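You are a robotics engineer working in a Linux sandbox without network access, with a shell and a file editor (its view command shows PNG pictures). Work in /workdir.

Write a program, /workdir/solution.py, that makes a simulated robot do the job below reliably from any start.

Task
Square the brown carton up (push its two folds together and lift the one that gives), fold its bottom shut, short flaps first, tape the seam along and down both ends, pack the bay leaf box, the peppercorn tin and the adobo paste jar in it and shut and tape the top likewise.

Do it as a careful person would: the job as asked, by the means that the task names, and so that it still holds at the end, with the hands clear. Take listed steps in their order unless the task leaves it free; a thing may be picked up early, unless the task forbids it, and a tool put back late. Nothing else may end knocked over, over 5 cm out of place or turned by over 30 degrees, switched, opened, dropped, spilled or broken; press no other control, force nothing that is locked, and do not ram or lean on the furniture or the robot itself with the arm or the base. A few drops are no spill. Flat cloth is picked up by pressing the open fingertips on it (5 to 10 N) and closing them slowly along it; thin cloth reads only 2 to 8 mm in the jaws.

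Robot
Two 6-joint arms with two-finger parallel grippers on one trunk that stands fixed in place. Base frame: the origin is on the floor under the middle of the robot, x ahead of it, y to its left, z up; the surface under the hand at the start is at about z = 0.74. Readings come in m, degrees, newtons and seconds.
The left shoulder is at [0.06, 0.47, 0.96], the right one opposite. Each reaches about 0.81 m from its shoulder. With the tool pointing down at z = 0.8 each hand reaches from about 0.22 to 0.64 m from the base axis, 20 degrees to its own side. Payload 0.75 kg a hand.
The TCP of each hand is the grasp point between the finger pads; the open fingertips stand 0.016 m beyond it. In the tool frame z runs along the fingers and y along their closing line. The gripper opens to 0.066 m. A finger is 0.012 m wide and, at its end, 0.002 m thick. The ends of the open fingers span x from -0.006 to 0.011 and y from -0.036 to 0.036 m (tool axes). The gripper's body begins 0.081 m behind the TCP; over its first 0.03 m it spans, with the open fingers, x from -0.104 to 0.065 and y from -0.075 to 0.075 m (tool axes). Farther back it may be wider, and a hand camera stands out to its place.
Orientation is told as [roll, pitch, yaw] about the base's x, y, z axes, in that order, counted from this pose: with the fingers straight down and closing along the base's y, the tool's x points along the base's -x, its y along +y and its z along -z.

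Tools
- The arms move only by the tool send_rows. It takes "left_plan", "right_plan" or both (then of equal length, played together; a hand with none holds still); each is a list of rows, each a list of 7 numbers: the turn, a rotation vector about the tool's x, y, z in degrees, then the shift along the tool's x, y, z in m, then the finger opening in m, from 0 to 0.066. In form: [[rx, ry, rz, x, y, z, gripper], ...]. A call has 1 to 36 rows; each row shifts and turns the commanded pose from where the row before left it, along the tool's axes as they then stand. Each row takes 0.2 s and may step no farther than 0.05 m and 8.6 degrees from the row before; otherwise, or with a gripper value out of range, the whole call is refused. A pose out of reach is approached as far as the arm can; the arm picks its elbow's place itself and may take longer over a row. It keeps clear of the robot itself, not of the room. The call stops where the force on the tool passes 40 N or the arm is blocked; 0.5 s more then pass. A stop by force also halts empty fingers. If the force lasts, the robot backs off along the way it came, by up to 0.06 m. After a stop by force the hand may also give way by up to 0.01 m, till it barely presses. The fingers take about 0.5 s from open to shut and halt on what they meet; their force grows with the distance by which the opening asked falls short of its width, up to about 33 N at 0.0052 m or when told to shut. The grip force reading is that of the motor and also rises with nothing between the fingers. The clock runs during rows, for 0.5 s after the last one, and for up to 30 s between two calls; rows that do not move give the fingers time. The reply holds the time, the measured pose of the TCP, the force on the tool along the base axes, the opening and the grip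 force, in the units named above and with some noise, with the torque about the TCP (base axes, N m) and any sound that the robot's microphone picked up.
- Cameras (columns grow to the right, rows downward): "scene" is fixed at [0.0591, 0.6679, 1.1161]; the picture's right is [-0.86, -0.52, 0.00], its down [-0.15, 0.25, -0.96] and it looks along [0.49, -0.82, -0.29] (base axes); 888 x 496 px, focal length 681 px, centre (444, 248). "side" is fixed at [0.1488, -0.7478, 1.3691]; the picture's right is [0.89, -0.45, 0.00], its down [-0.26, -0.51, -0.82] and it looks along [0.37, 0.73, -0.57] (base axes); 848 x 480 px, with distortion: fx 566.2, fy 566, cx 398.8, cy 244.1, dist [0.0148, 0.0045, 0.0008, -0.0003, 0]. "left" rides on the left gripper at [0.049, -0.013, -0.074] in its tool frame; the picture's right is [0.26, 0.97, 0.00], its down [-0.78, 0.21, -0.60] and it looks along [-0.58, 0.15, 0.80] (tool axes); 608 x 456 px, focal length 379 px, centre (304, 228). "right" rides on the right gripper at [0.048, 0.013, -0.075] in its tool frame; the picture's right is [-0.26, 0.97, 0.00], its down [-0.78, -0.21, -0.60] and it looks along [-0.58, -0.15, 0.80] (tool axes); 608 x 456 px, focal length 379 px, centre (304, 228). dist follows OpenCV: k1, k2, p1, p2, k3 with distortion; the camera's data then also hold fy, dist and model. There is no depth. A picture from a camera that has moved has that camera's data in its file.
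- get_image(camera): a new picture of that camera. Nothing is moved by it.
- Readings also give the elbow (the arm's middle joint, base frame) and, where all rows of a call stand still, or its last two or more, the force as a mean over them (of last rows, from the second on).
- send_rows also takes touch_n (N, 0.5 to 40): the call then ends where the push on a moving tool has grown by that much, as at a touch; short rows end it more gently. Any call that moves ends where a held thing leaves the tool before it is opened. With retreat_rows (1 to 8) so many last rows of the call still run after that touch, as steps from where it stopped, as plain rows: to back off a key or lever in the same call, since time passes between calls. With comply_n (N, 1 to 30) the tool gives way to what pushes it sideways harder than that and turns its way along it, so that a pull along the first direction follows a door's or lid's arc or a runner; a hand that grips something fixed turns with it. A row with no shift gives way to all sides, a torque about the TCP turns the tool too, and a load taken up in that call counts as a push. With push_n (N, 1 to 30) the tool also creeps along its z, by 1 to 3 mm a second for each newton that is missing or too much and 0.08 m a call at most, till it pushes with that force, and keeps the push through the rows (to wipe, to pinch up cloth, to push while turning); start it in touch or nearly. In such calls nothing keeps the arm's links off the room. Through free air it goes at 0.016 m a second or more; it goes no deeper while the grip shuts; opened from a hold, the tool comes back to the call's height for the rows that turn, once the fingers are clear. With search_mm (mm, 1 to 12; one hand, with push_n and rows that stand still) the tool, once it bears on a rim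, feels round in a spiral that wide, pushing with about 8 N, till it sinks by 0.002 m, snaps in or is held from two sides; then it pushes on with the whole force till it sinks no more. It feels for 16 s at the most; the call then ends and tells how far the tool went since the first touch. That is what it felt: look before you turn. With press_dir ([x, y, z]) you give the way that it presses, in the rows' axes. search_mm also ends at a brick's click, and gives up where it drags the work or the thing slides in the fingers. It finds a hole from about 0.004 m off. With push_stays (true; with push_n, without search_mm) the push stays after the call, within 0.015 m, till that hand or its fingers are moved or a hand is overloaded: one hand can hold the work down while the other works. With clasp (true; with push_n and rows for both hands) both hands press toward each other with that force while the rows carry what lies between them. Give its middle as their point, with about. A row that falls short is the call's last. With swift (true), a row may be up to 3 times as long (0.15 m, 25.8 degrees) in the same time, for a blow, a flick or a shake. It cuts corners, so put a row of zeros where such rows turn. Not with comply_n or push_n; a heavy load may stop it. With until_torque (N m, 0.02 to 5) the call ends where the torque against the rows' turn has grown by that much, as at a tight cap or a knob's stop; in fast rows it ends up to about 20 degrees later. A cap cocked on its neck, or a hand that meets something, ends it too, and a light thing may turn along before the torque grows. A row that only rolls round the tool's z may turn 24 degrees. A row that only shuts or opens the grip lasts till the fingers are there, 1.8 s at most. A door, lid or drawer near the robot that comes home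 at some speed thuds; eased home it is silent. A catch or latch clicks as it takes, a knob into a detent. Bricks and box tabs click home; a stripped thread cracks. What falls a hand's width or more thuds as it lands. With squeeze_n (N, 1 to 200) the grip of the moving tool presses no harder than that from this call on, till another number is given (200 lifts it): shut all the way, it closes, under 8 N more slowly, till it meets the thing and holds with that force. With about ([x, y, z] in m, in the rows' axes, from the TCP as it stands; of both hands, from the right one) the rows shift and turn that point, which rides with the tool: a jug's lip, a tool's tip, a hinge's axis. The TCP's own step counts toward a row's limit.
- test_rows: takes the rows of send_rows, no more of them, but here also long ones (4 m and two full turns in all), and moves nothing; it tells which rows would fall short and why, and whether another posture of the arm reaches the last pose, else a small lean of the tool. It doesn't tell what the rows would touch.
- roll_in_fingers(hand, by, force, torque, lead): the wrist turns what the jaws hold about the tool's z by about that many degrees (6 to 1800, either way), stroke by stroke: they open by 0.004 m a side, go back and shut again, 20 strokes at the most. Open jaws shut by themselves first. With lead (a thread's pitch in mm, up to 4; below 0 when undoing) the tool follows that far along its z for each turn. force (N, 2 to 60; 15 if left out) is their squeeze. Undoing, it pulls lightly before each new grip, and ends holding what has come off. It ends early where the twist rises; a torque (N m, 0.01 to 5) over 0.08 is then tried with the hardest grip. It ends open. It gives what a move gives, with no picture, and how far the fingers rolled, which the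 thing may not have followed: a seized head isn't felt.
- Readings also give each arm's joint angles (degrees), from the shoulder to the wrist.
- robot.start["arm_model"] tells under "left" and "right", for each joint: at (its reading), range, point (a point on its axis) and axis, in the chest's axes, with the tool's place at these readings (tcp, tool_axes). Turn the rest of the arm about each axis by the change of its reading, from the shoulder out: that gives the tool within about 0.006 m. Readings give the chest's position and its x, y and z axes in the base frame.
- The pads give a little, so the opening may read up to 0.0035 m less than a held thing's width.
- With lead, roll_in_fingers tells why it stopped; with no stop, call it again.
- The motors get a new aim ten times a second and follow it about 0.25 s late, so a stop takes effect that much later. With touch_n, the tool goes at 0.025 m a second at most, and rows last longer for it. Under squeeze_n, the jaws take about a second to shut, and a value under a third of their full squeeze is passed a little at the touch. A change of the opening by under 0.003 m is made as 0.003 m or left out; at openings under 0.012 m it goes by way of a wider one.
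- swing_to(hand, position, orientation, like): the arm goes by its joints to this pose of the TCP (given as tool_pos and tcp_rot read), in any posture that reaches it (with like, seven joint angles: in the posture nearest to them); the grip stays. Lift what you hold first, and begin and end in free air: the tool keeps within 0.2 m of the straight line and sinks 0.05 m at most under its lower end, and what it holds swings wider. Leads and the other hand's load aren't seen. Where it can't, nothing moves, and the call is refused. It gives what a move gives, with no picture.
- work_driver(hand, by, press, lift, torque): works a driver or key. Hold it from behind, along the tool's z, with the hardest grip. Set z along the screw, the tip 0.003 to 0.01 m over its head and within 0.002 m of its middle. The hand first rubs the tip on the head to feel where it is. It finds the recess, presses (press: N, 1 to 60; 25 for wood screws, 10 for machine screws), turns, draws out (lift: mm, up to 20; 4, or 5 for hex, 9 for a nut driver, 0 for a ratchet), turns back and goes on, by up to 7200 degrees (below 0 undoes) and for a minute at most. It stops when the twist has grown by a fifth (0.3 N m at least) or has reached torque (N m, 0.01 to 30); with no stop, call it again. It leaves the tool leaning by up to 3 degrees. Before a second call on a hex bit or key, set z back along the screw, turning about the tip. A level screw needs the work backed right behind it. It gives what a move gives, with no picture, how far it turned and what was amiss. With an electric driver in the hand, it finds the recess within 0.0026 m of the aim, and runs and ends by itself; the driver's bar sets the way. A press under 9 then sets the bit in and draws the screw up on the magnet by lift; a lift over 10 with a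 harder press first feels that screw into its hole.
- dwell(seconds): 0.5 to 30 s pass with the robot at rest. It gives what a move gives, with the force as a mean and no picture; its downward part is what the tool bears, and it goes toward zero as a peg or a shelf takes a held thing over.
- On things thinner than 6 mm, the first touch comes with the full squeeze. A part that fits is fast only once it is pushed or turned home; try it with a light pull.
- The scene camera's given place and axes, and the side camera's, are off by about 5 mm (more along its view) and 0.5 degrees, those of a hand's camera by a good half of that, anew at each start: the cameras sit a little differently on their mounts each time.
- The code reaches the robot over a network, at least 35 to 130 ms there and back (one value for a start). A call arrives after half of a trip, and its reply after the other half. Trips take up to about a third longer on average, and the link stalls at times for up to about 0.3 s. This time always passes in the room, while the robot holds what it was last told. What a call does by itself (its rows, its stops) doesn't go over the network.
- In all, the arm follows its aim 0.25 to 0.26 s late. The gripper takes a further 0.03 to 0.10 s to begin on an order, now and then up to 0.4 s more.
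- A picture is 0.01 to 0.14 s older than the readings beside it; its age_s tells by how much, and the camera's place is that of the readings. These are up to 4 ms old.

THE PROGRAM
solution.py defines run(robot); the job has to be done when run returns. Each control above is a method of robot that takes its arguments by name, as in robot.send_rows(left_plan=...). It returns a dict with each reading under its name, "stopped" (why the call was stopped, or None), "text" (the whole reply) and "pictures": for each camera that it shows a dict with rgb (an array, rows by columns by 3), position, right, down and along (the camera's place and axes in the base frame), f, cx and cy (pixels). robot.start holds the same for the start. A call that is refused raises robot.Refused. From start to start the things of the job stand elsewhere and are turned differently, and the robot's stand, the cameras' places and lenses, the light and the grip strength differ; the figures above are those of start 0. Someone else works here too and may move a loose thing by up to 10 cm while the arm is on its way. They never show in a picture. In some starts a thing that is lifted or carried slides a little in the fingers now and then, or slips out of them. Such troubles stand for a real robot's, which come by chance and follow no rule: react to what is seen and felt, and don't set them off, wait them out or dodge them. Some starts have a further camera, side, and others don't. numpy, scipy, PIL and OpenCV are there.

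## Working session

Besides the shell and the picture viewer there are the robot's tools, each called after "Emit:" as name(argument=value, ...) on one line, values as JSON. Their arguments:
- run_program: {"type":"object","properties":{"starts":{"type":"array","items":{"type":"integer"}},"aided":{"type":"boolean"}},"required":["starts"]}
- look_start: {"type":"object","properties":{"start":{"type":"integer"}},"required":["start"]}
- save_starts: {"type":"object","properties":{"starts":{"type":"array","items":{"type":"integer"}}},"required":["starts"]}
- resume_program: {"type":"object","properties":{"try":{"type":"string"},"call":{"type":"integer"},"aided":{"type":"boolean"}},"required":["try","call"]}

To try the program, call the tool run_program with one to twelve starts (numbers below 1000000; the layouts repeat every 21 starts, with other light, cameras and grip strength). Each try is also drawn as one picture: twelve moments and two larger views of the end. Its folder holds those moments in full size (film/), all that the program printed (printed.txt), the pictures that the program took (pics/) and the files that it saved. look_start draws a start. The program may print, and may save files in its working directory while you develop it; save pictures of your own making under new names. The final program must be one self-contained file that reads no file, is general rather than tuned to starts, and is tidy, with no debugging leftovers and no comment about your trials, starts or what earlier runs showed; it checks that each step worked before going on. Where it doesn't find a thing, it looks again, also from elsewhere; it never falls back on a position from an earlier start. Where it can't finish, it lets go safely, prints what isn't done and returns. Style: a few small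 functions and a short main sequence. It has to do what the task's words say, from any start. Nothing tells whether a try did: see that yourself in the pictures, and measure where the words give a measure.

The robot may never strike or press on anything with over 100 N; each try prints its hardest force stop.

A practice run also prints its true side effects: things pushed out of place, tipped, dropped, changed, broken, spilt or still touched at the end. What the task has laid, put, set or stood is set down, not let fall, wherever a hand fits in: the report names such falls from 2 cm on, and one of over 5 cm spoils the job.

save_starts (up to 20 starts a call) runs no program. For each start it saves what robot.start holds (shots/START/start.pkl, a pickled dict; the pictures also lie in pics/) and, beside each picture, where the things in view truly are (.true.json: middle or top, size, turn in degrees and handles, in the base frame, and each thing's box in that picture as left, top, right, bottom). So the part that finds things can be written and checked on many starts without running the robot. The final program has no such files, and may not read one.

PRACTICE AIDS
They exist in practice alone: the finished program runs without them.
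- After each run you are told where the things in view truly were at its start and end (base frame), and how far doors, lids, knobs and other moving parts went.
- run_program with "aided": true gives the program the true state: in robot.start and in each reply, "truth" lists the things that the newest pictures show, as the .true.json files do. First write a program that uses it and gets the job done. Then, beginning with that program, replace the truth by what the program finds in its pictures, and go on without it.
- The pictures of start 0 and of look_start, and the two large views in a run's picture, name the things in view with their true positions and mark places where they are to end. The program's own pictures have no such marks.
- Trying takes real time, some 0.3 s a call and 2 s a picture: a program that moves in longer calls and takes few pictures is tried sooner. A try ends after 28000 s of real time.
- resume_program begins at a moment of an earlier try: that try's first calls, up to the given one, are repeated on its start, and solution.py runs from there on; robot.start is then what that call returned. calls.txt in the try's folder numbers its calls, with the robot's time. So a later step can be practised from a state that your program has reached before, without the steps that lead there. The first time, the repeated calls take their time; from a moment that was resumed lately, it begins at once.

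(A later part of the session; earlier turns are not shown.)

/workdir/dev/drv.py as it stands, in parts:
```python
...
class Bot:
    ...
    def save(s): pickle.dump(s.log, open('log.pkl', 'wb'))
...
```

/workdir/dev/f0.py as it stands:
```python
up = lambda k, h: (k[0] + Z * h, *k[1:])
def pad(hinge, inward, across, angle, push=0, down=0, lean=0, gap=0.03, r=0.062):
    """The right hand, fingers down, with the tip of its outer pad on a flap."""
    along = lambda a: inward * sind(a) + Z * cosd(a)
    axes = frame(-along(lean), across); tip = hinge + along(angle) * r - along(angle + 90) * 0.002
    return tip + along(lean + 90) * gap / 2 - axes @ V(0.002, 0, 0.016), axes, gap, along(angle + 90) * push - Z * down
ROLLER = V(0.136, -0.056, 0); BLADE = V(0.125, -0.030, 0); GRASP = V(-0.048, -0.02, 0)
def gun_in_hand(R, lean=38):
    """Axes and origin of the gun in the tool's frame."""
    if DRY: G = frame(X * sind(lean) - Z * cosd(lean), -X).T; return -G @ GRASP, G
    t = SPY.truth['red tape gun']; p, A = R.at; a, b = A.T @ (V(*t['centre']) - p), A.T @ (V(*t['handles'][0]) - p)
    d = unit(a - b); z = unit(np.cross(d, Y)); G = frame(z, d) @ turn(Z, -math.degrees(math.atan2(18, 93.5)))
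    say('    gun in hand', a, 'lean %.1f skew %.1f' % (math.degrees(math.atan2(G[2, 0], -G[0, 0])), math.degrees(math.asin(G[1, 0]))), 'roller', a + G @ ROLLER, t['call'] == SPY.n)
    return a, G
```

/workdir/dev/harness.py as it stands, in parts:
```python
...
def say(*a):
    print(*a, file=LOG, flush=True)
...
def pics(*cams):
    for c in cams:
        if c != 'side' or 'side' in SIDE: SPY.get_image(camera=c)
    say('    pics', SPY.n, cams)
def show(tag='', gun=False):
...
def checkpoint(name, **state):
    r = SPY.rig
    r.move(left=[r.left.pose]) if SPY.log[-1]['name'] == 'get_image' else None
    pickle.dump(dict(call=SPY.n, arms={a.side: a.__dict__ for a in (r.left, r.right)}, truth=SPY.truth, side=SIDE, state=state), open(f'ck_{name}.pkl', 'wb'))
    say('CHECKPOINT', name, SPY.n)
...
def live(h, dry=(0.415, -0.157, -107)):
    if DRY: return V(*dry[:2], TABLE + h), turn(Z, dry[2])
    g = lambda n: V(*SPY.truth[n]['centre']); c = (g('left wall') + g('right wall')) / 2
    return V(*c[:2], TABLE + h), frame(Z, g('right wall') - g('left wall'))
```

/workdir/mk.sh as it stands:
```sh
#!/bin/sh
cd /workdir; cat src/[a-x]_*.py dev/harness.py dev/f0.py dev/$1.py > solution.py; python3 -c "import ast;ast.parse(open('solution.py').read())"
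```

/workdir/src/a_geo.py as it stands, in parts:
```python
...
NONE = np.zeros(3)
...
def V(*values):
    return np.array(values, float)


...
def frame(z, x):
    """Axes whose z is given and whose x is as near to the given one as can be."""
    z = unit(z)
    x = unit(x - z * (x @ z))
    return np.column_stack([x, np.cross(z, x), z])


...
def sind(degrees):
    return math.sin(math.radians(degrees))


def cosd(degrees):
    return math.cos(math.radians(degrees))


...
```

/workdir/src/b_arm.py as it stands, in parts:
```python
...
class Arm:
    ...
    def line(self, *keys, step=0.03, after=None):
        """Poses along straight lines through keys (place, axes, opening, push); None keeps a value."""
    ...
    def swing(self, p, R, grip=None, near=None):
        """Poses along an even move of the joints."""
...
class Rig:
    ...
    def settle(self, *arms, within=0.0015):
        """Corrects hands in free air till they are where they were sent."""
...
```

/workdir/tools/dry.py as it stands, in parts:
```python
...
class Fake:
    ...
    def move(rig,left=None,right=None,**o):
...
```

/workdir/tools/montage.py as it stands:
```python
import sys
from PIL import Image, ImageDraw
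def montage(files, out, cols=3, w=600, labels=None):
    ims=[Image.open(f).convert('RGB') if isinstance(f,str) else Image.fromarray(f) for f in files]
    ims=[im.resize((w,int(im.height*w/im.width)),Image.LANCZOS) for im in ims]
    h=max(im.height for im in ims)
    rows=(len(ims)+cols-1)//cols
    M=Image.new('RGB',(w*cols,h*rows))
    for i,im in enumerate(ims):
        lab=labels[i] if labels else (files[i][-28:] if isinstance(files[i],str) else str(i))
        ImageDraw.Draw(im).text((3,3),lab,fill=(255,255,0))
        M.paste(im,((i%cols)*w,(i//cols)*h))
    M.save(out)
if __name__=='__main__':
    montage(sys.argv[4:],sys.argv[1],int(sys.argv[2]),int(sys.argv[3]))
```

```bash
cd /workdir && ./lg; ./last 3 2 700
```

```text
runs/042_start10
    pics 224 ('side',)
[225] press t=355 l:e4/-2/-2 F-4/5/22 o66 r:e-2/-2/-1 F2/2/21 w 89.0 b 90/90/90/90 t 0/-0/-4/8 353/-140/866 -108/90
[226] drag t=357 l:e17/10/-0 F8/-2/15 o66 r:e-8/16/-1 F8/10/8 w 88.7 b 90/90/90/90 t 0/-0/-2/6 350/-139/866 -108/90
[227] drag t=358 l:e26/15/0 F8/-1/14 o66 r:e-9/15/-1 F4/9/9 w 87.4 b 90/90/90/90 t 0/-0/-2/5 347/-156/866 -105/90
[228] drag t=360 l:e31/17/-0 F0/11/17 o66 r:e-8/9/-1 F5/8/10 w 87.4 b 90/90/90/90 t 0/-0/-1/5 340/-186/866 -98/90
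[229] off t=363 l:e21/10/-0 F-2/10/16 o66 r:e-2/-1/0 F1/0/-5 w 87.4 b 90/90/90/90 t 0/-0/4/-0 329/-194/866 -98/90
    pics 230 ('side',)
[ 0.405 -0.208  0.917] [-0.1339 -0.991   0.    ] [-0.0848 -0.0126  0.0073]
[236] shut t=371 l:e21/10/-0 F1/8/15 o66 r:e0/1/-0 F5/1/7 o22 w 87.4 b 90/90/90/90 t 0/-0/4/-0 329/-194/866 -98/90 | gun [0.456, -0.467, 0.769] -7.0 0 in hand -49/14/0 45/-5/-1  M [-0.04, 0.
    pics 239 ('side',)
[239] lifted t=376 l:e21/10/-0 F1/8/16 o66 r:e0/1/-0 F0/0/-10 o22 w 87.4 b 90/90/90/90 t 0/-0/4/-0 329/-194/866 -98/90 | gun [0.493, -0.475, 0.952] -9.0 41 in hand -42/11/39 28/-4/-22  M [-0
    gun in hand [-0.0423  0.0112  0.039 ] lean 41.0 skew -1.4 roller [-0.1439 -0.0481  0.1273] True
CHECKPOINT gun 240
```

View /workdir/view/a.png

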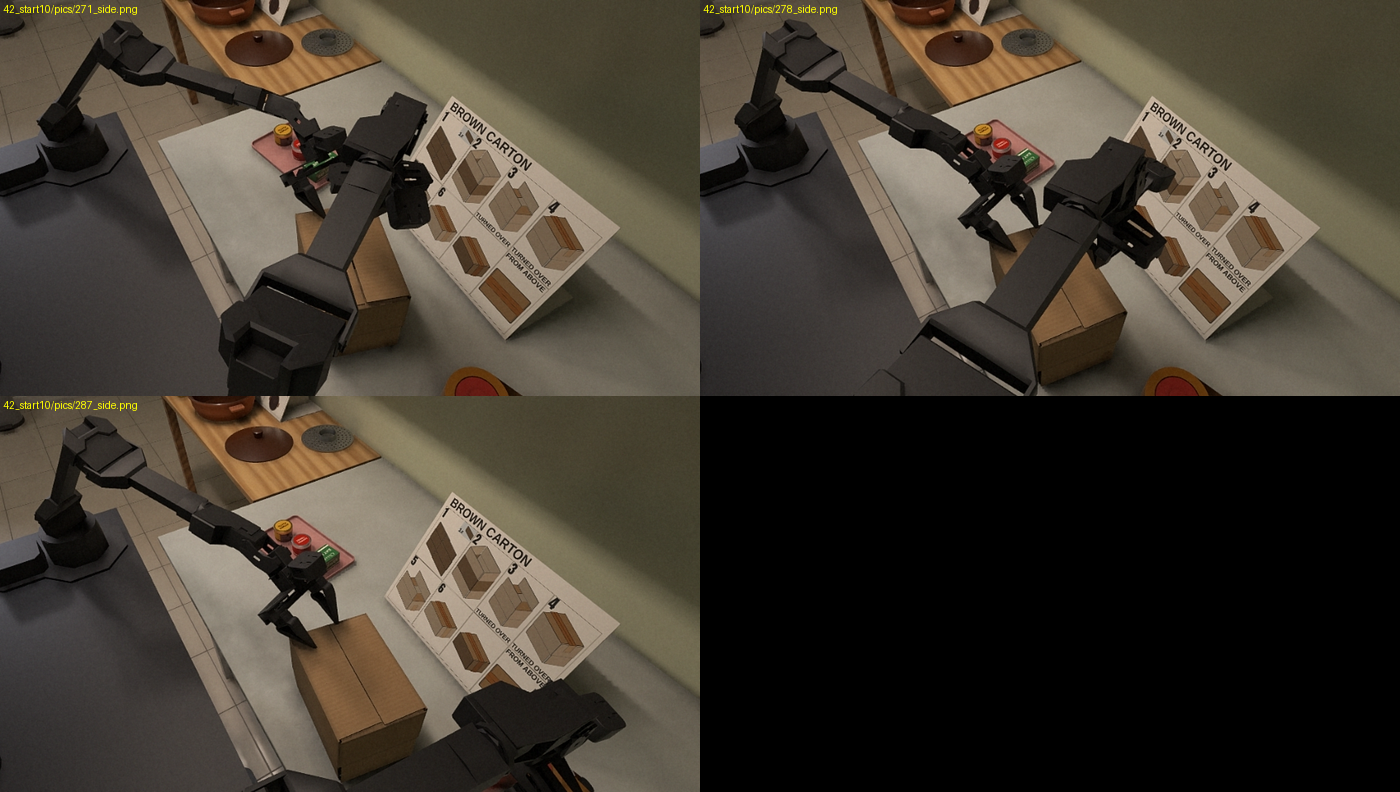

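```bash
cd /workdir && cat dev/e4.py && cat tools/gunreach.py tools/dry.py && ls runs/ && python3 -c "
from PIL import Image
im=Image.open('runs/042_start10/pics/287_side.png').crop((440,90,780,420)).resize((1020,990),Image.LANCZOS); im.save('view/a.png')"
```

```text
ROLLER = V(0.136, -0.056, 0); BLADE = V(0.125, -0.030, 0)
def main(rig, L, R):
    o, yaw, m = calibrate(rig); B = turn(Z, yaw)
    say('calib', o, yaw, m.round(1), *[np.degrees(a.errors[:6]).round(1) for a in (L, R)], SPY.truth.get('brown carton'))
    rig.move(left=L.swing(*looking('left', V(0.36, 0.2, 1.15), V(0.46, 0.15, TABLE), 90), OPEN, EASY_WRIST), right=R.swing(*looking('right', V(0.38, -0.55, 1.15), V(0.43, -0.55, TABLE), 0), OPEN, EASY_WRIST))
    pics('left', 'right')
    for k in ('red tape gun', 'leaflet', 'pink tray'): say(SPY.truth.get(k))
    checkpoint('cal', o=o, yaw=yaw)
    if START in SQ: square(rig, L, R, o, B, *SQ[START])
    elif START in GUN: gun(rig, L, R, o, B, *GUN[START])
SQ = {5: ('edge', 25, 22, 0.04), 10: ('edge', 25, 5, 0.04), 31: ('edge', 8, 5, 0.04), 16: ('edge', 35, 22, 0.025), 18: ('edge', 35, 22, 0.055), 26: ('edge', 25, 22, 0.015), 6: ('inner', 25, 20, 0.04)}
def square(rig, L, R, o, B, kind, tl, tr, over):
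    u, v = B[:, 0], B[:, 1]; W = lambda a, b, z: o + B @ V(a, b, z)
    RL = frame(u * sind(tl) - Z * cosd(tl), -u); RR = frame(-u * sind(tr) - Z * cosd(tr), u); tl_, tr_ = V(-0.002, 0, 0.016), V(-0.002, 0, 0.016); g = 0
    if kind == 'inner': RR = frame(-u * sind(tr) - Z * cosd(tr), -v); s = np.sign(RR[:, 1] @ u); tr_ = V(0.0025, s * 0.033, 0.016); g = OPEN
    l = lambda a, z: (W(a, 0, z) - RL @ tl_, RL, 0); r = lambda a, z: (W(a, 0, z) - RR @ tr_, RR, g)
    rig.move(left=L.swing(*l(-0.122, 0.07), EASY_WRIST), right=R.swing(*r(0.272, 0.09), EASY_WRIST)); show('above')
    rig.move(left=L.line(l(-0.122, 0.02), step=0.02), right=R.line(r(0.272, 0.025), step=0.02)); rig.settle(L, R); show('settled')
    rig.move(left=L.line(l(-0.122, 0.0), step=0.007), right=R.line(r(0.272, 0.002), step=0.007)); pics('side', 'scene'); show('down')
    for d in np.arange(0, over + 0.001, over / 4):
        if rig.move(left=L.line(l(-0.11 + d, 0), step=0.005), right=R.line(r(0.26 - d, 0.002), step=0.005)): break
        show(f'in {d:.3f}')
    pics('side')
    for th in (4, 7, 11, 16, 22, 30, 40, 50, 60, 70, 80, 90, 97):
        wall = SPY.truth['left wall']['now']; d = over if wall < 8 else 0.008
        if th > 22 and wall < 8: break
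        if rig.move(left=L.line(l(-0.11 + d, 0), step=0.008), right=R.line(r(0.11 + 0.15 * cosd(th) - d, 0.15 * sind(th) * (1 - th / 900) - 0.003), step=0.008)): break
        show(f'arc {th}')
        if th in (16, 60): pics('side')
    pics('side', 'scene')
    rig.move(left=L.line((L.at[0] - u * 0.01,), (L.at[0] - u * 0.03 + Z * 0.1,), step=0.015), right=R.line((R.at[0] + u * 0.04,), (R.at[0] + u * 0.06 + Z * 0.05,), step=0.015)); show('released')
    SPY.dwell(seconds=3); pics('side', 'scene'); show('later')
    checkpoint('sq', o=o, B=B)
GUN = {27: (-0.048, 0, 1, -125, 0.004, True), 8: (-0.048, 0, 1, -105, 0.008, False), 20: (-0.05, 40, 1, -125, 0.006, True), 52: (-0.07, 55, 1, -100, 0.006, True), 48: (-0.048, 0, 1, -110, 0.012, True)}
def gun(rig, L, R, o, B, gx, lean, flip, phi, press, hold):
    t = SPY.truth['red tape gun']; c = SPY.truth['brown carton']; W = lambda a, b, z: o + B @ V(a, b, z)
    G = turn(Z, t['yaw']); g0 = V(*t['handles'][0]) + (W(0.26, 0, 0) - V(*c['centre'][:2], TABLE) - turn(Z, c['yaw']) @ V(0.26, 0, 0)) - G @ V(-0.093, -0.02, 0)
    Rg = frame(X * sind(lean) - Z * cosd(lean), -X * flip); pg = V(gx, -0.02, 0)
    hand = lambda p, Q, pt=V(0, 0, 0): (p + Q @ (pg - pt), Q @ Rg)
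    rig.move(left=park(L), right=R.swing(*hand(g0 + Z * 0.08, G), 0.045, EASY_WRIST)); rig.move(right=R.line(hand(g0 + Z * 0.04, G))); rig.settle(R); show('over', 1)
    rig.move(right=R.line(hand(g0, G), step=0.012)); rig.settle(R, within=0.002); pics('right'); show('at', 1)
    rig.move(right=R.line((None, None, 0), (None,), (None,), (None,))); show('shut', 1); say(SPY.rep['right_gripper_force'])
    rig.move(right=R.line(hand(g0 + Z * 0.12, G), step=0.012)); pics('side', 'scene', 'right'); show('lifted', 1); SPY.dwell(seconds=2); show('dwelt', 1)
    rig.move(right=R.line(hand(g0 + Z * 0.2, G)))
    s = turn(Z, 185 if lean < 30 else 205) @ X
    def Q(phi): x = s * cosd(phi) + Z * sind(phi); return frame(np.cross(Z, s), x)
    a = W(0.17, -0.03, 0.0125 + 0.012) - s * 0.07
    RL = frame(unit(W(-0.03, 0, 0.22) - SHOULDER['left']) * 1.3 - Z, B[:, 0])
    rig.move(left=L.swing(W(-0.03, 0, 0.06), RL, OPEN, EASY_WRIST) if hold else L.swing(*looking('left', W(-0.1, -0.05, 0.22), W(0.17, 0, 0.04), 90), OPEN, EASY_WRIST),
             right=R.swing(*hand(a + Z * 0.1, Q(phi), ROLLER)))
    rig.move(right=R.line(hand(a + Z * 0.06, Q(phi), ROLLER)))
    rig.settle(R); pics('side', 'scene', 'left', 'right'); show('upright', 1)
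    if hold: rig.move(left=L.line((W(-0.03, 0, 0.012),), step=0.012))
    checkpoint('up', o=o, B=B)
    for z in (0.02, 0.01, 0.004, 0, -press):
        rig.move(right=R.line(hand(a + Z * z, Q(phi), ROLLER), step=0.008)); show(f'press {z}', 1)
    pics('side', 'left')
    for d in (0.02, 0.05, 0.09, 0.13):
        rig.move(right=R.line(hand(a + s * d - Z * press, Q(phi), ROLLER), step=0.008)); show(f'drag {d}', 1)
    pics('side', 'scene', 'left')
    checkpoint('dragged', o=o, B=B)
    e = a + s * 0.13
    if START in (27, 20):
        rig.move(right=R.line(hand(e + Z * 0.04 + s * 0.02, Q(phi), ROLLER), step=0.008)); show('raised', 1); pics('side', 'left'); e = e + Z * 0.04 + s * 0.02
    for f in (-90, -70, -55, -42, -30, -20):
        if f < phi: continue
        if inverse('right', *hand(e + Z * 0.06, Q(f), ROLLER)) is None or inverse('right', *hand(e, Q(f), ROLLER)) is None: break
        last = f
        lift = max(0, -(Q(f) @ (BLADE - ROLLER))[2] - 0.012)
        rig.move(right=R.line(hand(e + Z * (lift - press), Q(f), ROLLER), step=0.012)); show(f'tilt {f}', 1)
        if f in (-55, -30): pics('side', 'left')
    rig.move(right=R.line(hand(e + Z * 0.06 + s * 0.03, Q(last), ROLLER), step=0.01)); show('away', 1); pics('side', 'scene', 'left', 'right')
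exec(open('/workdir/src/a_geo.py').read())
np.set_printoptions(precision=3, suppress=True, linewidth=170)
ROLLER = V(0.136, -0.056, 0)
def hand(p, s, phi, lean, gx):
    Q = frame(np.cross(Z, s), s * cosd(phi) + Z * sind(phi)); Rg = frame(X * sind(lean) - Z * cosd(lean), -X)
    return p + Q @ (V(gx, -0.02, 0) - ROLLER), Q @ Rg
def raw(side, p, R, s):
    global JOINT_MIN, JOINT_MAX
    a, b = JOINT_MIN, JOINT_MAX; JOINT_MIN, JOINT_MAX = a * 0 - 9, b * 0 + 9
    q = inverse(side, p, R, V(0, 0, 1.5, 0, s * 30, 0)); JOINT_MIN, JOINT_MAX = a, b
    return q
if __name__ == '__main__':
  for C, yaw, top in (((0.424, -0.163), -108, 0.177), ((0.42, -0.2), -90, 0.177), ((0.42, -0.2), -60, 0.177), ((0.42, -0.2), -90, 0.105)):
    for lean, gx in ((55, -0.07), (35, -0.055)):
        u = turn(Z, yaw) @ X; s = -u; print(C, yaw, top, lean)
        for a, z, phi in ((0.125, -0.05, -70), (0.11, 0.015, -80), (0, 0.015, -90), (-0.11, 0.015, -110), (-0.125, -0.04, -138)):
            p, R = hand(V(*C, TABLE + top + z) + u * a, s, phi, lean, gx); w = p - R[:, 2] * HAND; q = raw('right', p, R, 1)
            print('   ', a, phi, 'wrist', w, 'span %.3f' % np.linalg.norm(w - SHOULDER['right']), None if q is None else np.degrees(q).round())
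# kinematic dry run of solution.py with a fake robot: catches errors and unreachable poses
import sys,os,pickle,json,glob,types
import numpy as np
start=int(sys.argv[1]); os.makedirs(f'/tmp/dry_start{start}',exist_ok=True); os.chdir(f'/tmp/dry_start{start}')
G={}; exec(compile(open('/workdir/solution.py').read(),'solution.py','exec'),G); globals().update({k:v for k,v in G.items() if k[0]!='_'})
T={}
for f in glob.glob(f'/workdir/shots/{start%21}/pics/*.true.json'):
    for t in json.load(open(f))['things']: T[t['name']]=t
try: T.update(json.load(open(f'/workdir/layouts/{start%21}.json')))
except Exception: pass
i=T['brown carton inside']; c=V(*i['top'][:2],TABLE)+turn(Z,i['yaw'])@V(0,0.0447,0)
T.setdefault('brown carton',dict(name='brown carton',centre=list(c),yaw=i['yaw']))
g=c+turn(Z,i['yaw'])@V(.26,0,0)-Y*.14; T.setdefault('red tape gun',dict(name='red tape gun',centre=[g[0],g[1],.769],yaw=0,tilt=0,handles=[[g[0]-.093,g[1]-.02,.769]]))
T['brown carton left wall']['now']=50
class Fake:
    Refused=Exception
    def __init__(s): s.start=pickle.load(open(f'/workdir/shots/{start%21}/start.pkl','rb')); s.start['truth']=[] if RESUME else list(T.values()); s.t=0
    def rep(s):
        r=dict(s.start,stopped=None,text='',t=s.t,pictures={})
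        for a in (G['SPY'].rig.left,G['SPY'].rig.right):
            p,R=forward(a.side,a.target); h=a.side
            r[h+'_tool_pos']=p; r[h+'_tcp_rot']=Rotation.from_matrix(R@DOWN).as_euler('xyz',degrees=True); r[h+'_joint angles']=np.insert(np.degrees(a.target*JOINT_SIGNS[h]),2,0); r[h+'_opening']=a.grip
        return r
    def send_rows(s,**kw): s.t+=0.5+0.2*len(kw.get('left_plan') or kw['right_plan']); return s.rep()
    def swing_to(s,**kw): return s.rep()
    def dwell(s,seconds): return s.rep()
    def get_image(s,camera): return dict(pictures={camera:s.start['pictures'][camera]},text='',stopped=None)
def cal(rig):
    rig.move(left=park(rig.left)); view_from(rig, rig.right, (0.3, -.24, 1.17), V(.42,-.24,TABLE), 90)
    for arm in (rig.right, rig.left):
        for eye, roll in CALIBRATION_VIEWS[arm.side]: view_from(rig, arm, eye, c+0.07*turn(Z,i['yaw'])@X, roll)
        rig.move(**{arm.side: park(arm)})
    return c,i['yaw'],np.zeros(1)
G['calibrate']=cal
G['DRY']=True
if len(sys.argv)>2:
    old=Rig.move
    def move(rig,left=None,right=None,**o):
        for a,path in ((rig.left,left),(rig.right,right)):
            if not path: continue
            q=a.target+a.errors[:6]; Q=[q]; W=[]
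            for k in path:
                q1=inverse(a.side,k[0],k[1],q)
                if q1 is None: print('   unreachable',a.side,k[0],'span',np.linalg.norm(k[0]-k[1][:,2]*HAND-SHOULDER[a.side]).round(3)); break
                q=q1; Q.append(q); W.append(k[0]-k[1][:,2]*HAND)
            Q=np.degrees(Q); W=np.array(W).reshape(-1,3)
            if len(W): print(G['SPY'].n,sys._getframe(1).f_lineno,a.side[0],'span %.3f'%np.linalg.norm(W-SHOULDER[a.side],axis=1).max(),'wx %.2f wz %.2f'%(W[:,0].min(),W[:,2].min()),' '.join(f'{x:.0f}>{y:.0f}' for x,y in zip(Q[0,2:],Q[-1,2:])),'min|j5| %.0f'%np.abs(Q[:,4]).min(),'jump %.0f'%np.abs(np.diff(Q,axis=0)).max())
        return old(rig,left,right,**o)
    Rig.move=move
G['run'](Fake()); print(start,open('log.txt').read().strip().split('\n')[-1][:150], G['SPY'].rep['t'])
002_start1
003_start6
004_start10
004_start18
004_start6
005_start6
006_start6
008_start10
008_start16
008_start18
008_start20
008_start26
008_start27
008_start31
008_start48
008_start5
008_start52
008_start6
008_start8
009_start10
010_start10
011_start10
012_start10
013_start10
014_start10
015_start10
016_start10
017_start10
018_start10
019_start10
020_start10
021_start10
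022_start10
023_start10
024_start10
025_start10
026_start10
027_start10
028_start10
029_start10
030_start10
031_start10
032_start10
033_start10
034_start10
035_start10
036_start10
037_start10
038_start10
039_start10
040_start10
041_start10
042_start10
```

View /workdir/view/a.png

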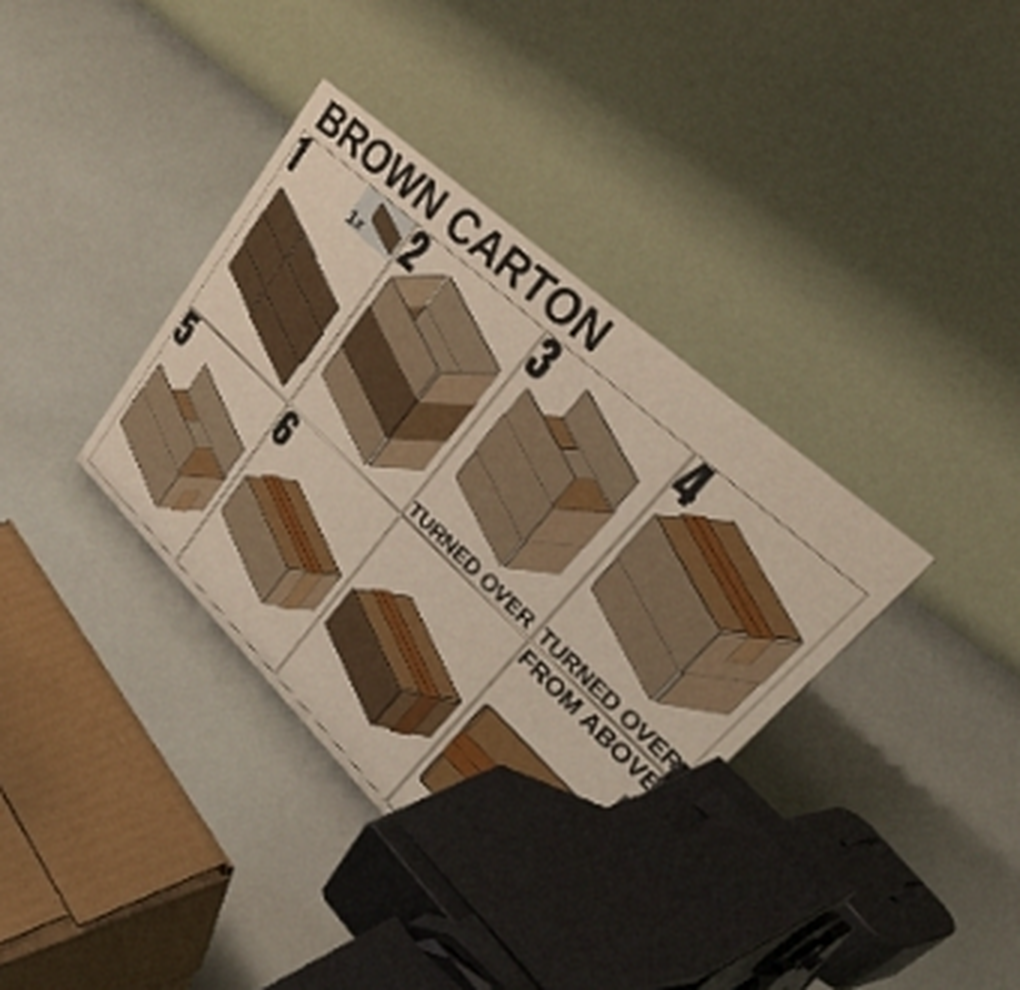

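```bash
cd /workdir && ls runs/008_start10/pics runs/008_start27/pics | tr '\n' ' '; python3 tools/montage.py view/a.png 2 700 $(ls runs/008_start27/pics/*right.png | tail -5 | head -2) $(ls runs/008_start10/pics/*right.png | tail -1) $(ls runs/008_start52/pics/*right.png | tail -5 | head -1)
```

```text
runs/008_start10/pics: 000_left.json 000_left.png 000_right.json 000_right.png 000_scene.json 000_scene.png 000_side.json 000_side.png 004_right.json 004_right.png 006_right.json 006_right.png 009_right.json 009_right.png 011_right.json 011_right.png 014_right.json 014_right.png 016_right.json 016_right.png 020_left.json 020_left.png 023_left.json 023_left.png 026_left.json 026_left.png 028_left.json 028_left.png 031_left.json 031_left.png 035_left.json 035_left.png 036_right.json 036_right.png 046_side.json 046_side.png 047_scene.json 047_scene.png 054_side.json 054_side.png 059_side.json 059_side.png 062_side.json 062_side.png 063_scene.json 063_scene.png 067_side.json 067_side.png 068_scene.json 068_scene.png  runs/008_start27/pics: 000_left.json 000_left.png 000_right.json 000_right.png 000_scene.json 000_scene.png 000_side.json 000_side.png 004_right.json 004_right.png 006_right.json 006_right.png 009_right.json 009_right.png 011_right.json 011_right.png 014_right.json 014_right.png 017_right.json 017_right.png 021_left.json 021_left.png 024_left.json 024_left.png 027_left.json 027_left.png 029_left.json 029_left.png 032_left.json 032_left.png 036_left.json 036_left.png 037_right.json 037_right.png 047_right.json 047_right.png 051_side.json 051_side.png 052_scene.json 052_scene.png 053_right.json 053_right.png 062_side.json 062_side.png 063_scene.json 063_scene.png 064_left.json 064_left.png 065_right.json 065_right.png 073_side.json 073_side.png 074_left.json 074_left.png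 080_side.json 080_side.png 081_scene.json 081_scene.png 082_left.json 082_left.png 085_side.json 085_side.png 086_left.json 086_left.png 091_side.json 091_side.png 092_left.json 092_left.png 096_side.json 096_side.png 097_left.json 097_left.png 100_side.json 100_side.png 101_scene.json 101_scene.png 102_left.json 102_left.png 103_right.json 103_right.png 
```

View /workdir/view/a.png

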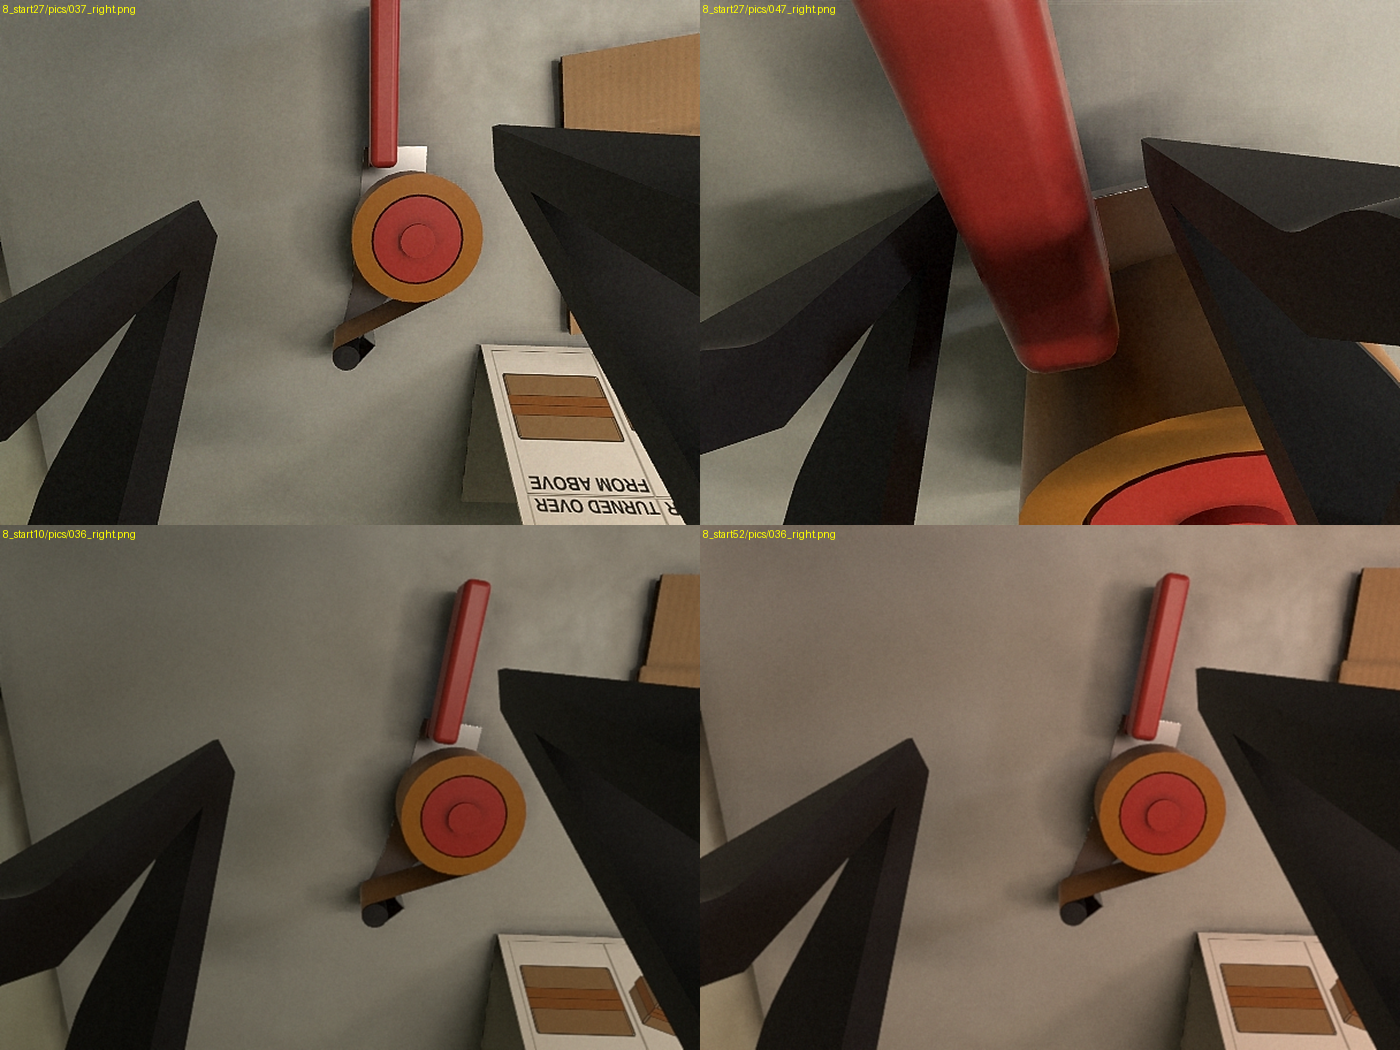

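```bash
cd /workdir && cat > dev/e16.py <<'EOF'
RESUME = ('042_start10', 'gun')
def main(rig, L, R, rim, S):
    u, v = S[:, 0], S[:, 1]; W = lambda a, b, z: rim + S @ V(a, b, z); s = -u
    pics('side'); a0, G = gun_in_hand(R, 41)
    def k(a, z, phi, F=NONE, b=0):
        Q = frame(np.cross(Z, s), s * cosd(phi) + Z * sind(phi)); A = Q @ G.T
        return W(a, b, z) - A @ (a0 + G @ ROLLER), A, 0, F
    def rep(tag):
        pics('side'); show(tag); a1, G1 = gun_in_hand(R, 41); p, A = R.at
        rim1, S1 = live(0.177, (0.405, -0.208, -98)); say('      roller in box', S1.T @ (p + A @ (a1 + G1 @ ROLLER) - rim1) * 1000, 'box', rim1)
    rig.move(right=R.swing(*k(0.19, 0.03, -95)[:2])); rig.move(right=R.line(k(0.15, -0.055, -95), step=0.02)); rig.settle(R); rep('near')
    a0, G = gun_in_hand(R, 41)
    rig.move(right=R.line(k(0.135, -0.055, -95), step=0.01)); rig.settle(R); rep('nearer')
    checkpoint('wall', rim=rim, S=S)
    for F in (2, 5, 8):
        rig.move(right=R.line(k(0.1255, -0.055, -95, s * F), step=0.005)); rep(f'press {F}')
    for z in (-0.04, -0.02, -0.002):
        rig.move(right=R.line(k(0.1255, z, -95, s * 6 + Z * 2), step=0.005)); rep(f'up {z}')
    for a in (45, 90):
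        rig.move(right=R.line(k(0.1135 + 0.012 * cosd(a), 0.012 * sind(a), -95, (s * cosd(a) - Z * sind(a)) * 6 + (Z * cosd(a) + s * sind(a)) * 2), step=0.005)); rep(f'corner {a}')
    for a in (0.08, 0.04):
        rig.move(right=R.line(k(a, 0.014, -95, s * 2 - Z * 8), step=0.008)); rep(f'top {a}')
    pics('scene', 'left', 'right')
    checkpoint('top', rim=rim, S=S)
EOF
./mk.sh e16 && python3 tools/dry.py 10 v
```

```text
241 617 r span 0.450 wx 0.23 wz 1.20 95>119 0>-35 79>57 7>-138 min|j5| 57 jump 5
242 617 r span 0.346 wx 0.23 wz 1.18 119>131 -35>-48 57>49 -138>-114 min|j5| 49 jump 5
244 619 r span 0.314 wx 0.24 wz 1.18 131>129 -48>-49 49>50 -114>-112 min|j5| 49 jump 1
246 566 l span 0.536 wx 0.33 wz 1.07 67>67 -17>-17 27>27 22>22 min|j5| 27 jump 0
247 622 r span 0.319 wx 0.24 wz 1.18 129>128 -49>-50 50>51 -112>-110 min|j5| 50 jump 1
249 622 r span 0.319 wx 0.24 wz 1.18 128>128 -50>-50 51>51 -110>-110 min|j5| 51 jump 0
251 622 r span 0.319 wx 0.24 wz 1.18 128>128 -50>-50 51>51 -110>-110 min|j5| 51 jump 0
253 624 r span 0.330 wx 0.24 wz 1.18 128>125 -50>-48 51>53 -110>-113 min|j5| 51 jump 1
255 624 r span 0.344 wx 0.24 wz 1.20 125>122 -48>-46 53>56 -113>-117 min|j5| 53 jump 1
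257 624 r span 0.358 wx 0.24 wz 1.22 122>119 -46>-44 56>59 -117>-120 min|j5| 56 jump 1
259 626 r span 0.367 wx 0.24 wz 1.24 119>117 -44>-44 59>60 -120>-121 min|j5| 59 jump 1
261 626 r span 0.374 wx 0.24 wz 1.24 117>115 -44>-44 60>62 -121>-120 min|j5| 60 jump 1
263 628 r span 0.393 wx 0.24 wz 1.25 115>110 -44>-46 62>65 -120>-116 min|j5| 62 jump 1
265 628 r span 0.417 wx 0.24 wz 1.25 110>104 -46>-47 65>68 -116>-112 min|j5| 65 jump 1
270 566 l span 0.536 wx 0.33 wz 1.07 67>67 -17>-17 27>27 22>22 min|j5| 27 jump 0
10 CHECKPOINT top 271 20.7
```

Emit:
resume_program(try="042_start10", call=240, aided=true)

```text
start 10: the program ran to its end; ended at 401 s after 31 calls; force stops 0; side effects: parcel back bottom is still touched; parcel front bottom is still touched; parcel gun is still touched; picture: runs/043_start10/film.png
truly, at the start (base frame, m): brown carton middle [0.423, -0.038, 0.742], turned -91.0 degrees; bay leaf box middle [0.579, 0.196, 0.762], turned -166.0 degrees; brown carton inside top [0.379, -0.037, 0.818], turned -91.0 degrees; peppercorn tin middle [0.565, 0.275, 0.764], turned -170.0 degrees; adobo paste jar middle [0.55, 0.353, 0.764], turned -170.0 degrees; pink tray middle [0.565, 0.275, 0.747], turned -170.0 degrees; brown carton left bottom flap middle [0.339, -0.001, 0.748], turned to 0.0 degrees (shut 90.0, open 0.0); brown carton front bottom flap middle [0.335, -0.036, 0.742], turned to 0.0 degrees (shut 90.0, open 0.0); brown carton left wall middle [0.424, -0.003, 0.748], turned to 2.0 degrees (shut 90.0, open 0.0); brown carton back bottom flap middle [0.332, -0.186, 0.751], turned to 0.0 degrees (shut 90.0, open 0.0); brown carton right bottom flap middle [0.335, -0.221, 0.744], turned to -0.0 degrees (shut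 90.0, open 0.0); brown carton back wall middle [0.421, -0.188, 0.751], turned to 178.0 degrees (shut 90.0, open 0.0); brown carton left top flap middle [0.509, -0.004, 0.748], turned to 0.0 degrees (shut 90.0, open 0.0); brown carton right wall middle [0.42, -0.223, 0.744], turned to 2.0 degrees (shut 90.0, open 0.0); brown carton front top flap middle [0.512, -0.039, 0.742], turned to 0.0 degrees (shut 90.0, open 0.0); brown carton back top flap middle [0.51, -0.189, 0.751], turned to 0.0 degrees (shut 90.0, open 0.0)
truly, at the end (base frame, m): brown carton middle [0.329, -0.195, 0.866], turned -98.0 degrees; bay leaf box middle [0.579, 0.196, 0.762], turned -166.0 degrees; brown carton inside top [0.405, -0.205, 0.911], turned -98.0 degrees; peppercorn tin middle [0.565, 0.275, 0.764], turned -170.0 degrees; adobo paste jar middle [0.55, 0.353, 0.764], turned -170.0 degrees; brown carton left bottom flap middle [0.414, -0.135, 0.913], turned to 90.0 degrees (shut 90.0, open 0.0); brown carton left wall middle [0.421, -0.098, 0.866], turned to 87.4 degrees (shut 90.0, open 0.0); red tape gun middle [0.395, -0.32, 1.07], turned -107.0 degrees; brown carton front bottom flap middle [0.367, -0.2, 0.917], turned to 90.3 degrees (shut 90.0, open 0.0); brown carton back bottom flap middle [0.443, -0.217, 0.917], turned to 90.3 degrees (shut 90.0, open 0.0); brown carton back wall middle [0.481, -0.222, 0.866], turned to 92.6 degrees (shut 90.0, open 0.0); brown carton left top flap middle [0.421, -0.098, 0.781], turned to 0.0 degrees (shut 90.0, open 0.0); brown carton right bottom flap middle [0.396, -0.282, 0.913], turned to 90.0 degrees (shut 90.0, open 0.0); brown carton front top flap middle [0.332, -0.195, 0.778], turned to 4.0 degrees (shut 90.0, open 0.0); brown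 carton back top flap middle [0.481, -0.223, 0.778], turned to -0.0 degrees (shut 90.0, open 0.0); brown carton right wall middle [0.39, -0.319, 0.866], turned to 87.4 degrees (shut 90.0, open 0.0)
truly, parts that move: brown carton left bottom flap turns from 90 (shut) to 0 (open) degrees: 0 at the start, 0 to 90 on the way, 90 at the end; brown carton front bottom flap turns from 90 (shut) to 0 (open) degrees: 0 at the start, 0 to 90.3 on the way, 90.3 at the end; brown carton left wall turns from 90 (shut) to 0 (open) degrees: 2 at the start, 2 to 89 on the way, 87.4 at the end; brown carton back bottom flap turns from 90 (shut) to 0 (open) degrees: 0 at the start, 0 to 90.3 on the way, 90.3 at the end; brown carton right bottom flap turns from 90 (shut) to 0 (open) degrees: -0 at the start, -0 to 90 on the way, 90 at the end; brown carton back wall turns from 90 (shut) to 0 (open) degrees: 178 at the start, 91 to 178 on the way, 92.6 at the end; brown carton left top flap turns from 90 (shut) to 0 (open) degrees: 0 at the start, 0 to 0 on the way, 0 at the end; brown carton right wall turns from 90 (shut) to 0 (open) degrees: 2 at the start, 2 to 89 on the way, 87.4 at the end
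```

```bash
cd /workdir && ./lg | grep -v pics; ./last 6 3 560
```

```text
runs/043_start10
    gun in hand [-0.0433  0.0114  0.0385] lean 40.1 skew -1.3 roller [-0.1463 -0.0478  0.1253] True
[244] near t=385 l:e20/9/0 F1/6/15 o66 r:e1/0/1 F1/0/0 o22 w 87.4 b 90/90/90/90 t 0/-0/4/-0 329/-195/866 -98/90
    gun in hand [-0.0482  0.0204  0.0374] lean 41.4 skew -1.0 roller [-0.1495 -0.0379  0.1267] True
      roller in box [157.3477   1.3022 -56.1982] box [ 0.405  -0.2085  0.917 ]
    gun in hand [-0.0482  0.0204  0.0374] lean 41.4 skew -1.0 roller [-0.1495 -0.0379  0.1267] True
[246] nearer t=386 l:e20/9/0 F2/6/17 o66 r:e-1/-0/-0 F-5/-5/-8 o22 w 87.4 b 90/90/90/90 t 0/-0/4/-0 329/-195/866 -98/90
    gun in hand [-0.0477  0.0199  0.0364] lean 40.4 skew -1.3 roller [-0.1504 -0.0391  0.1237] True
      roller in box [133.6819  -3.0276 -54.1139] box [ 0.405  -0.2085  0.917 ]
CHECKPOINT wall 247
[249] press 2 t=388 l:e20/9/0 F1/6/16 o66 r:e-2/3/-1 F-4/-6/-6 o22 w 87.4 b 90/90/90/90 t 0/-0/4/-0 329/-195/866 -98/90
    gun in hand [-0.0474  0.0205  0.0373] lean 40.9 skew -0.7 roller [-0.1497 -0.0371  0.126 ] True
      roller in box [122.4769  -2.518  -55.3966] box [ 0.405  -0.2085  0.917 ]
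[251] press 5 t=389 l:e20/9/0 F1/6/16 o66 r:e-2/6/-1 F-6/-6/-8 o22 w 87.4 b 90/90/90/90 t 0/-0/4/-0 329/-195/866 -98/90
    gun in hand [-0.0473  0.0204  0.0372] lean 41.5 skew -0.8 roller [-0.1486 -0.0375  0.1267] True
      roller in box [119.7322  -2.2065 -55.4767] box [ 0.405  -0.2085  0.917 ]
[253] press 8 t=390 l:e20/9/0 F1/7/16 o66 r:e-3/8/-1 F-5/-6/-8 o22 w 87.4 b 90/90/90/90 t 0/-0/4/-0 329/-195/866 -98/90
    gun in hand [-0.0478  0.02    0.0366] lean 40.9 skew -0.8 roller [-0.1501 -0.0378  0.1251] True
      roller in box [119.5679  -6.1929 -55.9272] box [ 0.405  -0.2085  0.917 ]
[255] up -0.04 t=391 l:e20/9/0 F1/7/15 o66 r:e-2/8/-2 F2/1/-10 o22 w 87.4 b 90/90/90/90 t 0/-0/4/-0 329/-195/866 -98/90
    gun in hand [-0.0477  0.0202  0.0366] lean 41.0 skew -1.3 roller [-0.1494 -0.0389  0.1248] True
      roller in box [118.1818  -6.8404 -40.4866] box [ 0.405  -0.2085  0.917 ]
[257] up -0.02 t=392 l:e20/9/0 F2/7/15 o66 r:e-3/7/-1 F2/0/-10 o22 w 87.4 b 90/90/90/90 t 0/-0/4/-0 329/-195/866 -98/90
    gun in hand [-0.0475  0.0204  0.0366] lean 41.3 skew -0.5 roller [-0.1493 -0.0369  0.126 ] True
      roller in box [120.3439  -4.3485 -19.9053] box [ 0.405  -0.2085  0.917 ]
[259] up -0.002 t=394 l:e20/9/0 F1/6/16 o66 r:e-3/8/-0 F1/-1/-10 o22 w 87.4 b 90/90/90/90 t 0/-0/4/-0 329/-195/866 -98/90
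    gun in hand [-0.0481  0.0207  0.0368] lean 40.7 skew -0.8 roller [-0.1506 -0.0372  0.1249] True
      roller in box [120.1647  -6.5937  -1.7922] box [ 0.405  -0.2085  0.917 ]
[261] corner 45 t=395 l:e20/9/0 F1/6/16 o66 r:e-3/5/-4 F-5/-7/-9 o22 w 87.4 b 90/90/90/90 t 0/-0/4/-0 329/-195/866 -98/90
    gun in hand [-0.0478  0.0198  0.0362] lean 40.5 skew -1.2 roller [-0.1503 -0.0392  0.1237] True
      roller in box [117.5074  -8.9389   5.4979] box [ 0.405  -0.2085  0.917 ]
[263] corner 90 t=396 l:e20/9/0 F1/6/16 o66 r:e-1/0/-11 F-5/-7/-10 o22 w 87.4 b 90/90/90/90 t 0/-0/4/-0 329/-195/866 -98/90
    gun in hand [-0.048   0.0203  0.0369] lean 40.8 skew -1.1 roller [-0.1502 -0.0382  0.125 ] True
      roller in box [118.3748  -8.1214   1.6144] box [ 0.405  -0.2085  0.917 ]
    call 264 heard: rip
[265] top 0.08 t=398 l:e21/9/0 F2/5/16 o66 r:e2/-7/-14 F-7/-12/-9 o22 w 87.4 b 90/90/90/90 t 0/-0/4/-0 329/-195/866 -98/90
    gun in hand [-0.0472  0.0243  0.0367] lean 40.9 skew 3.3 roller [-0.1522 -0.0239  0.1278] True
      roller in box [119.269   -4.4199  -0.489 ] box [ 0.405  -0.2085  0.917 ]
    call 266 heard: rip
[267] top 0.04 t=400 l:e21/9/0 F2/6/16 o66 r:e5/-11/-11 F-5/-14/-6 o25 J-2/1/1/0/0/-7 w 87.4 b 90/90/90/90 t 0/-0/4/-0 329/-195/866 -98/90
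    gun in hand [-0.0465  0.0327  0.0336] lean 38.3 skew 11.0 roller [-0.1598  0.0037  0.1229] True
      roller in box [115.679   -7.4206   6.5042] box [ 0.4055 -0.2085  0.917 ]
CHECKPOINT top 271
```

View /workdir/view/a.png

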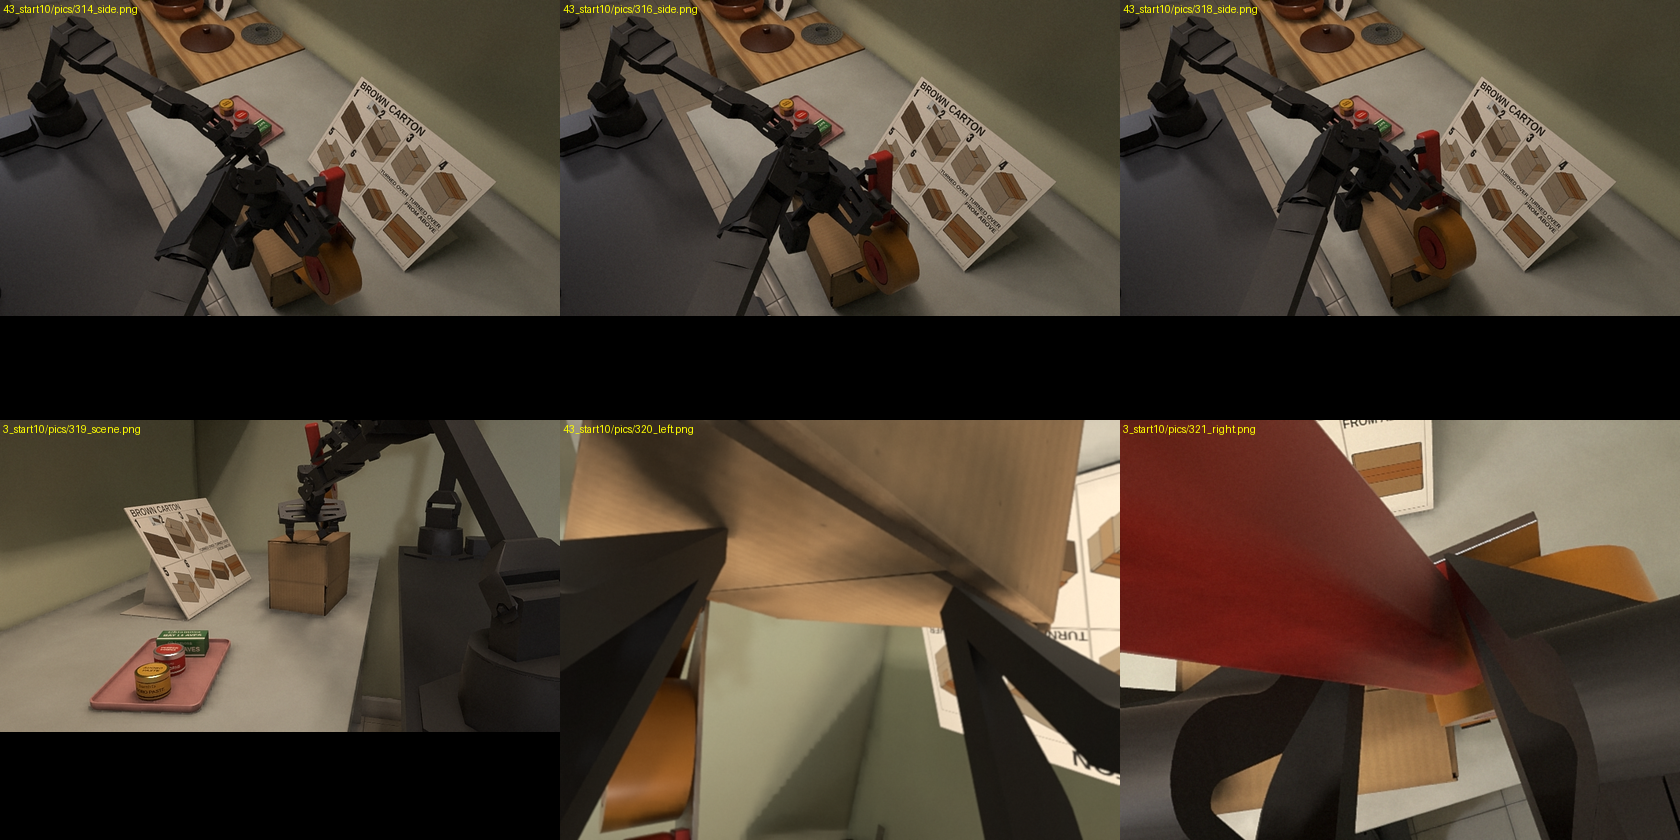

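```bash
cd /workdir && cat > tools/crop.py <<'EOF'
import sys
from PIL import Image, ImageDraw
# crop.py l t r b scale cols files...
l,t,r,b=map(int,sys.argv[1:5]); s=float(sys.argv[5]); cols=int(sys.argv[6]); fs=sys.argv[7:]
w,h=int((r-l)*s),int((b-t)*s); out=Image.new('RGB',(w*cols,h*((len(fs)+cols-1)//cols)))
for i,f in enumerate(fs):
    im=Image.open(f).convert('RGB').crop((l,t,r,b)).resize((w,h),Image.LANCZOS); im=im.point(lambda x:min(255,int(255*(x/255)**0.7))); ImageDraw.Draw(im).text((3,3),f[-16:],fill='yellow'); out.paste(im,(w*(i%cols),h*(i//cols)))
out.save('/workdir/view/a.png')
EOF
python3 tools/crop.py 380 300 580 480 2.4 3 $(ls runs/043_start10/pics/*side.png | tail -9 | sed -n '1p;3p;5p;7p;8p;9p')
```

```text
(no output)
```

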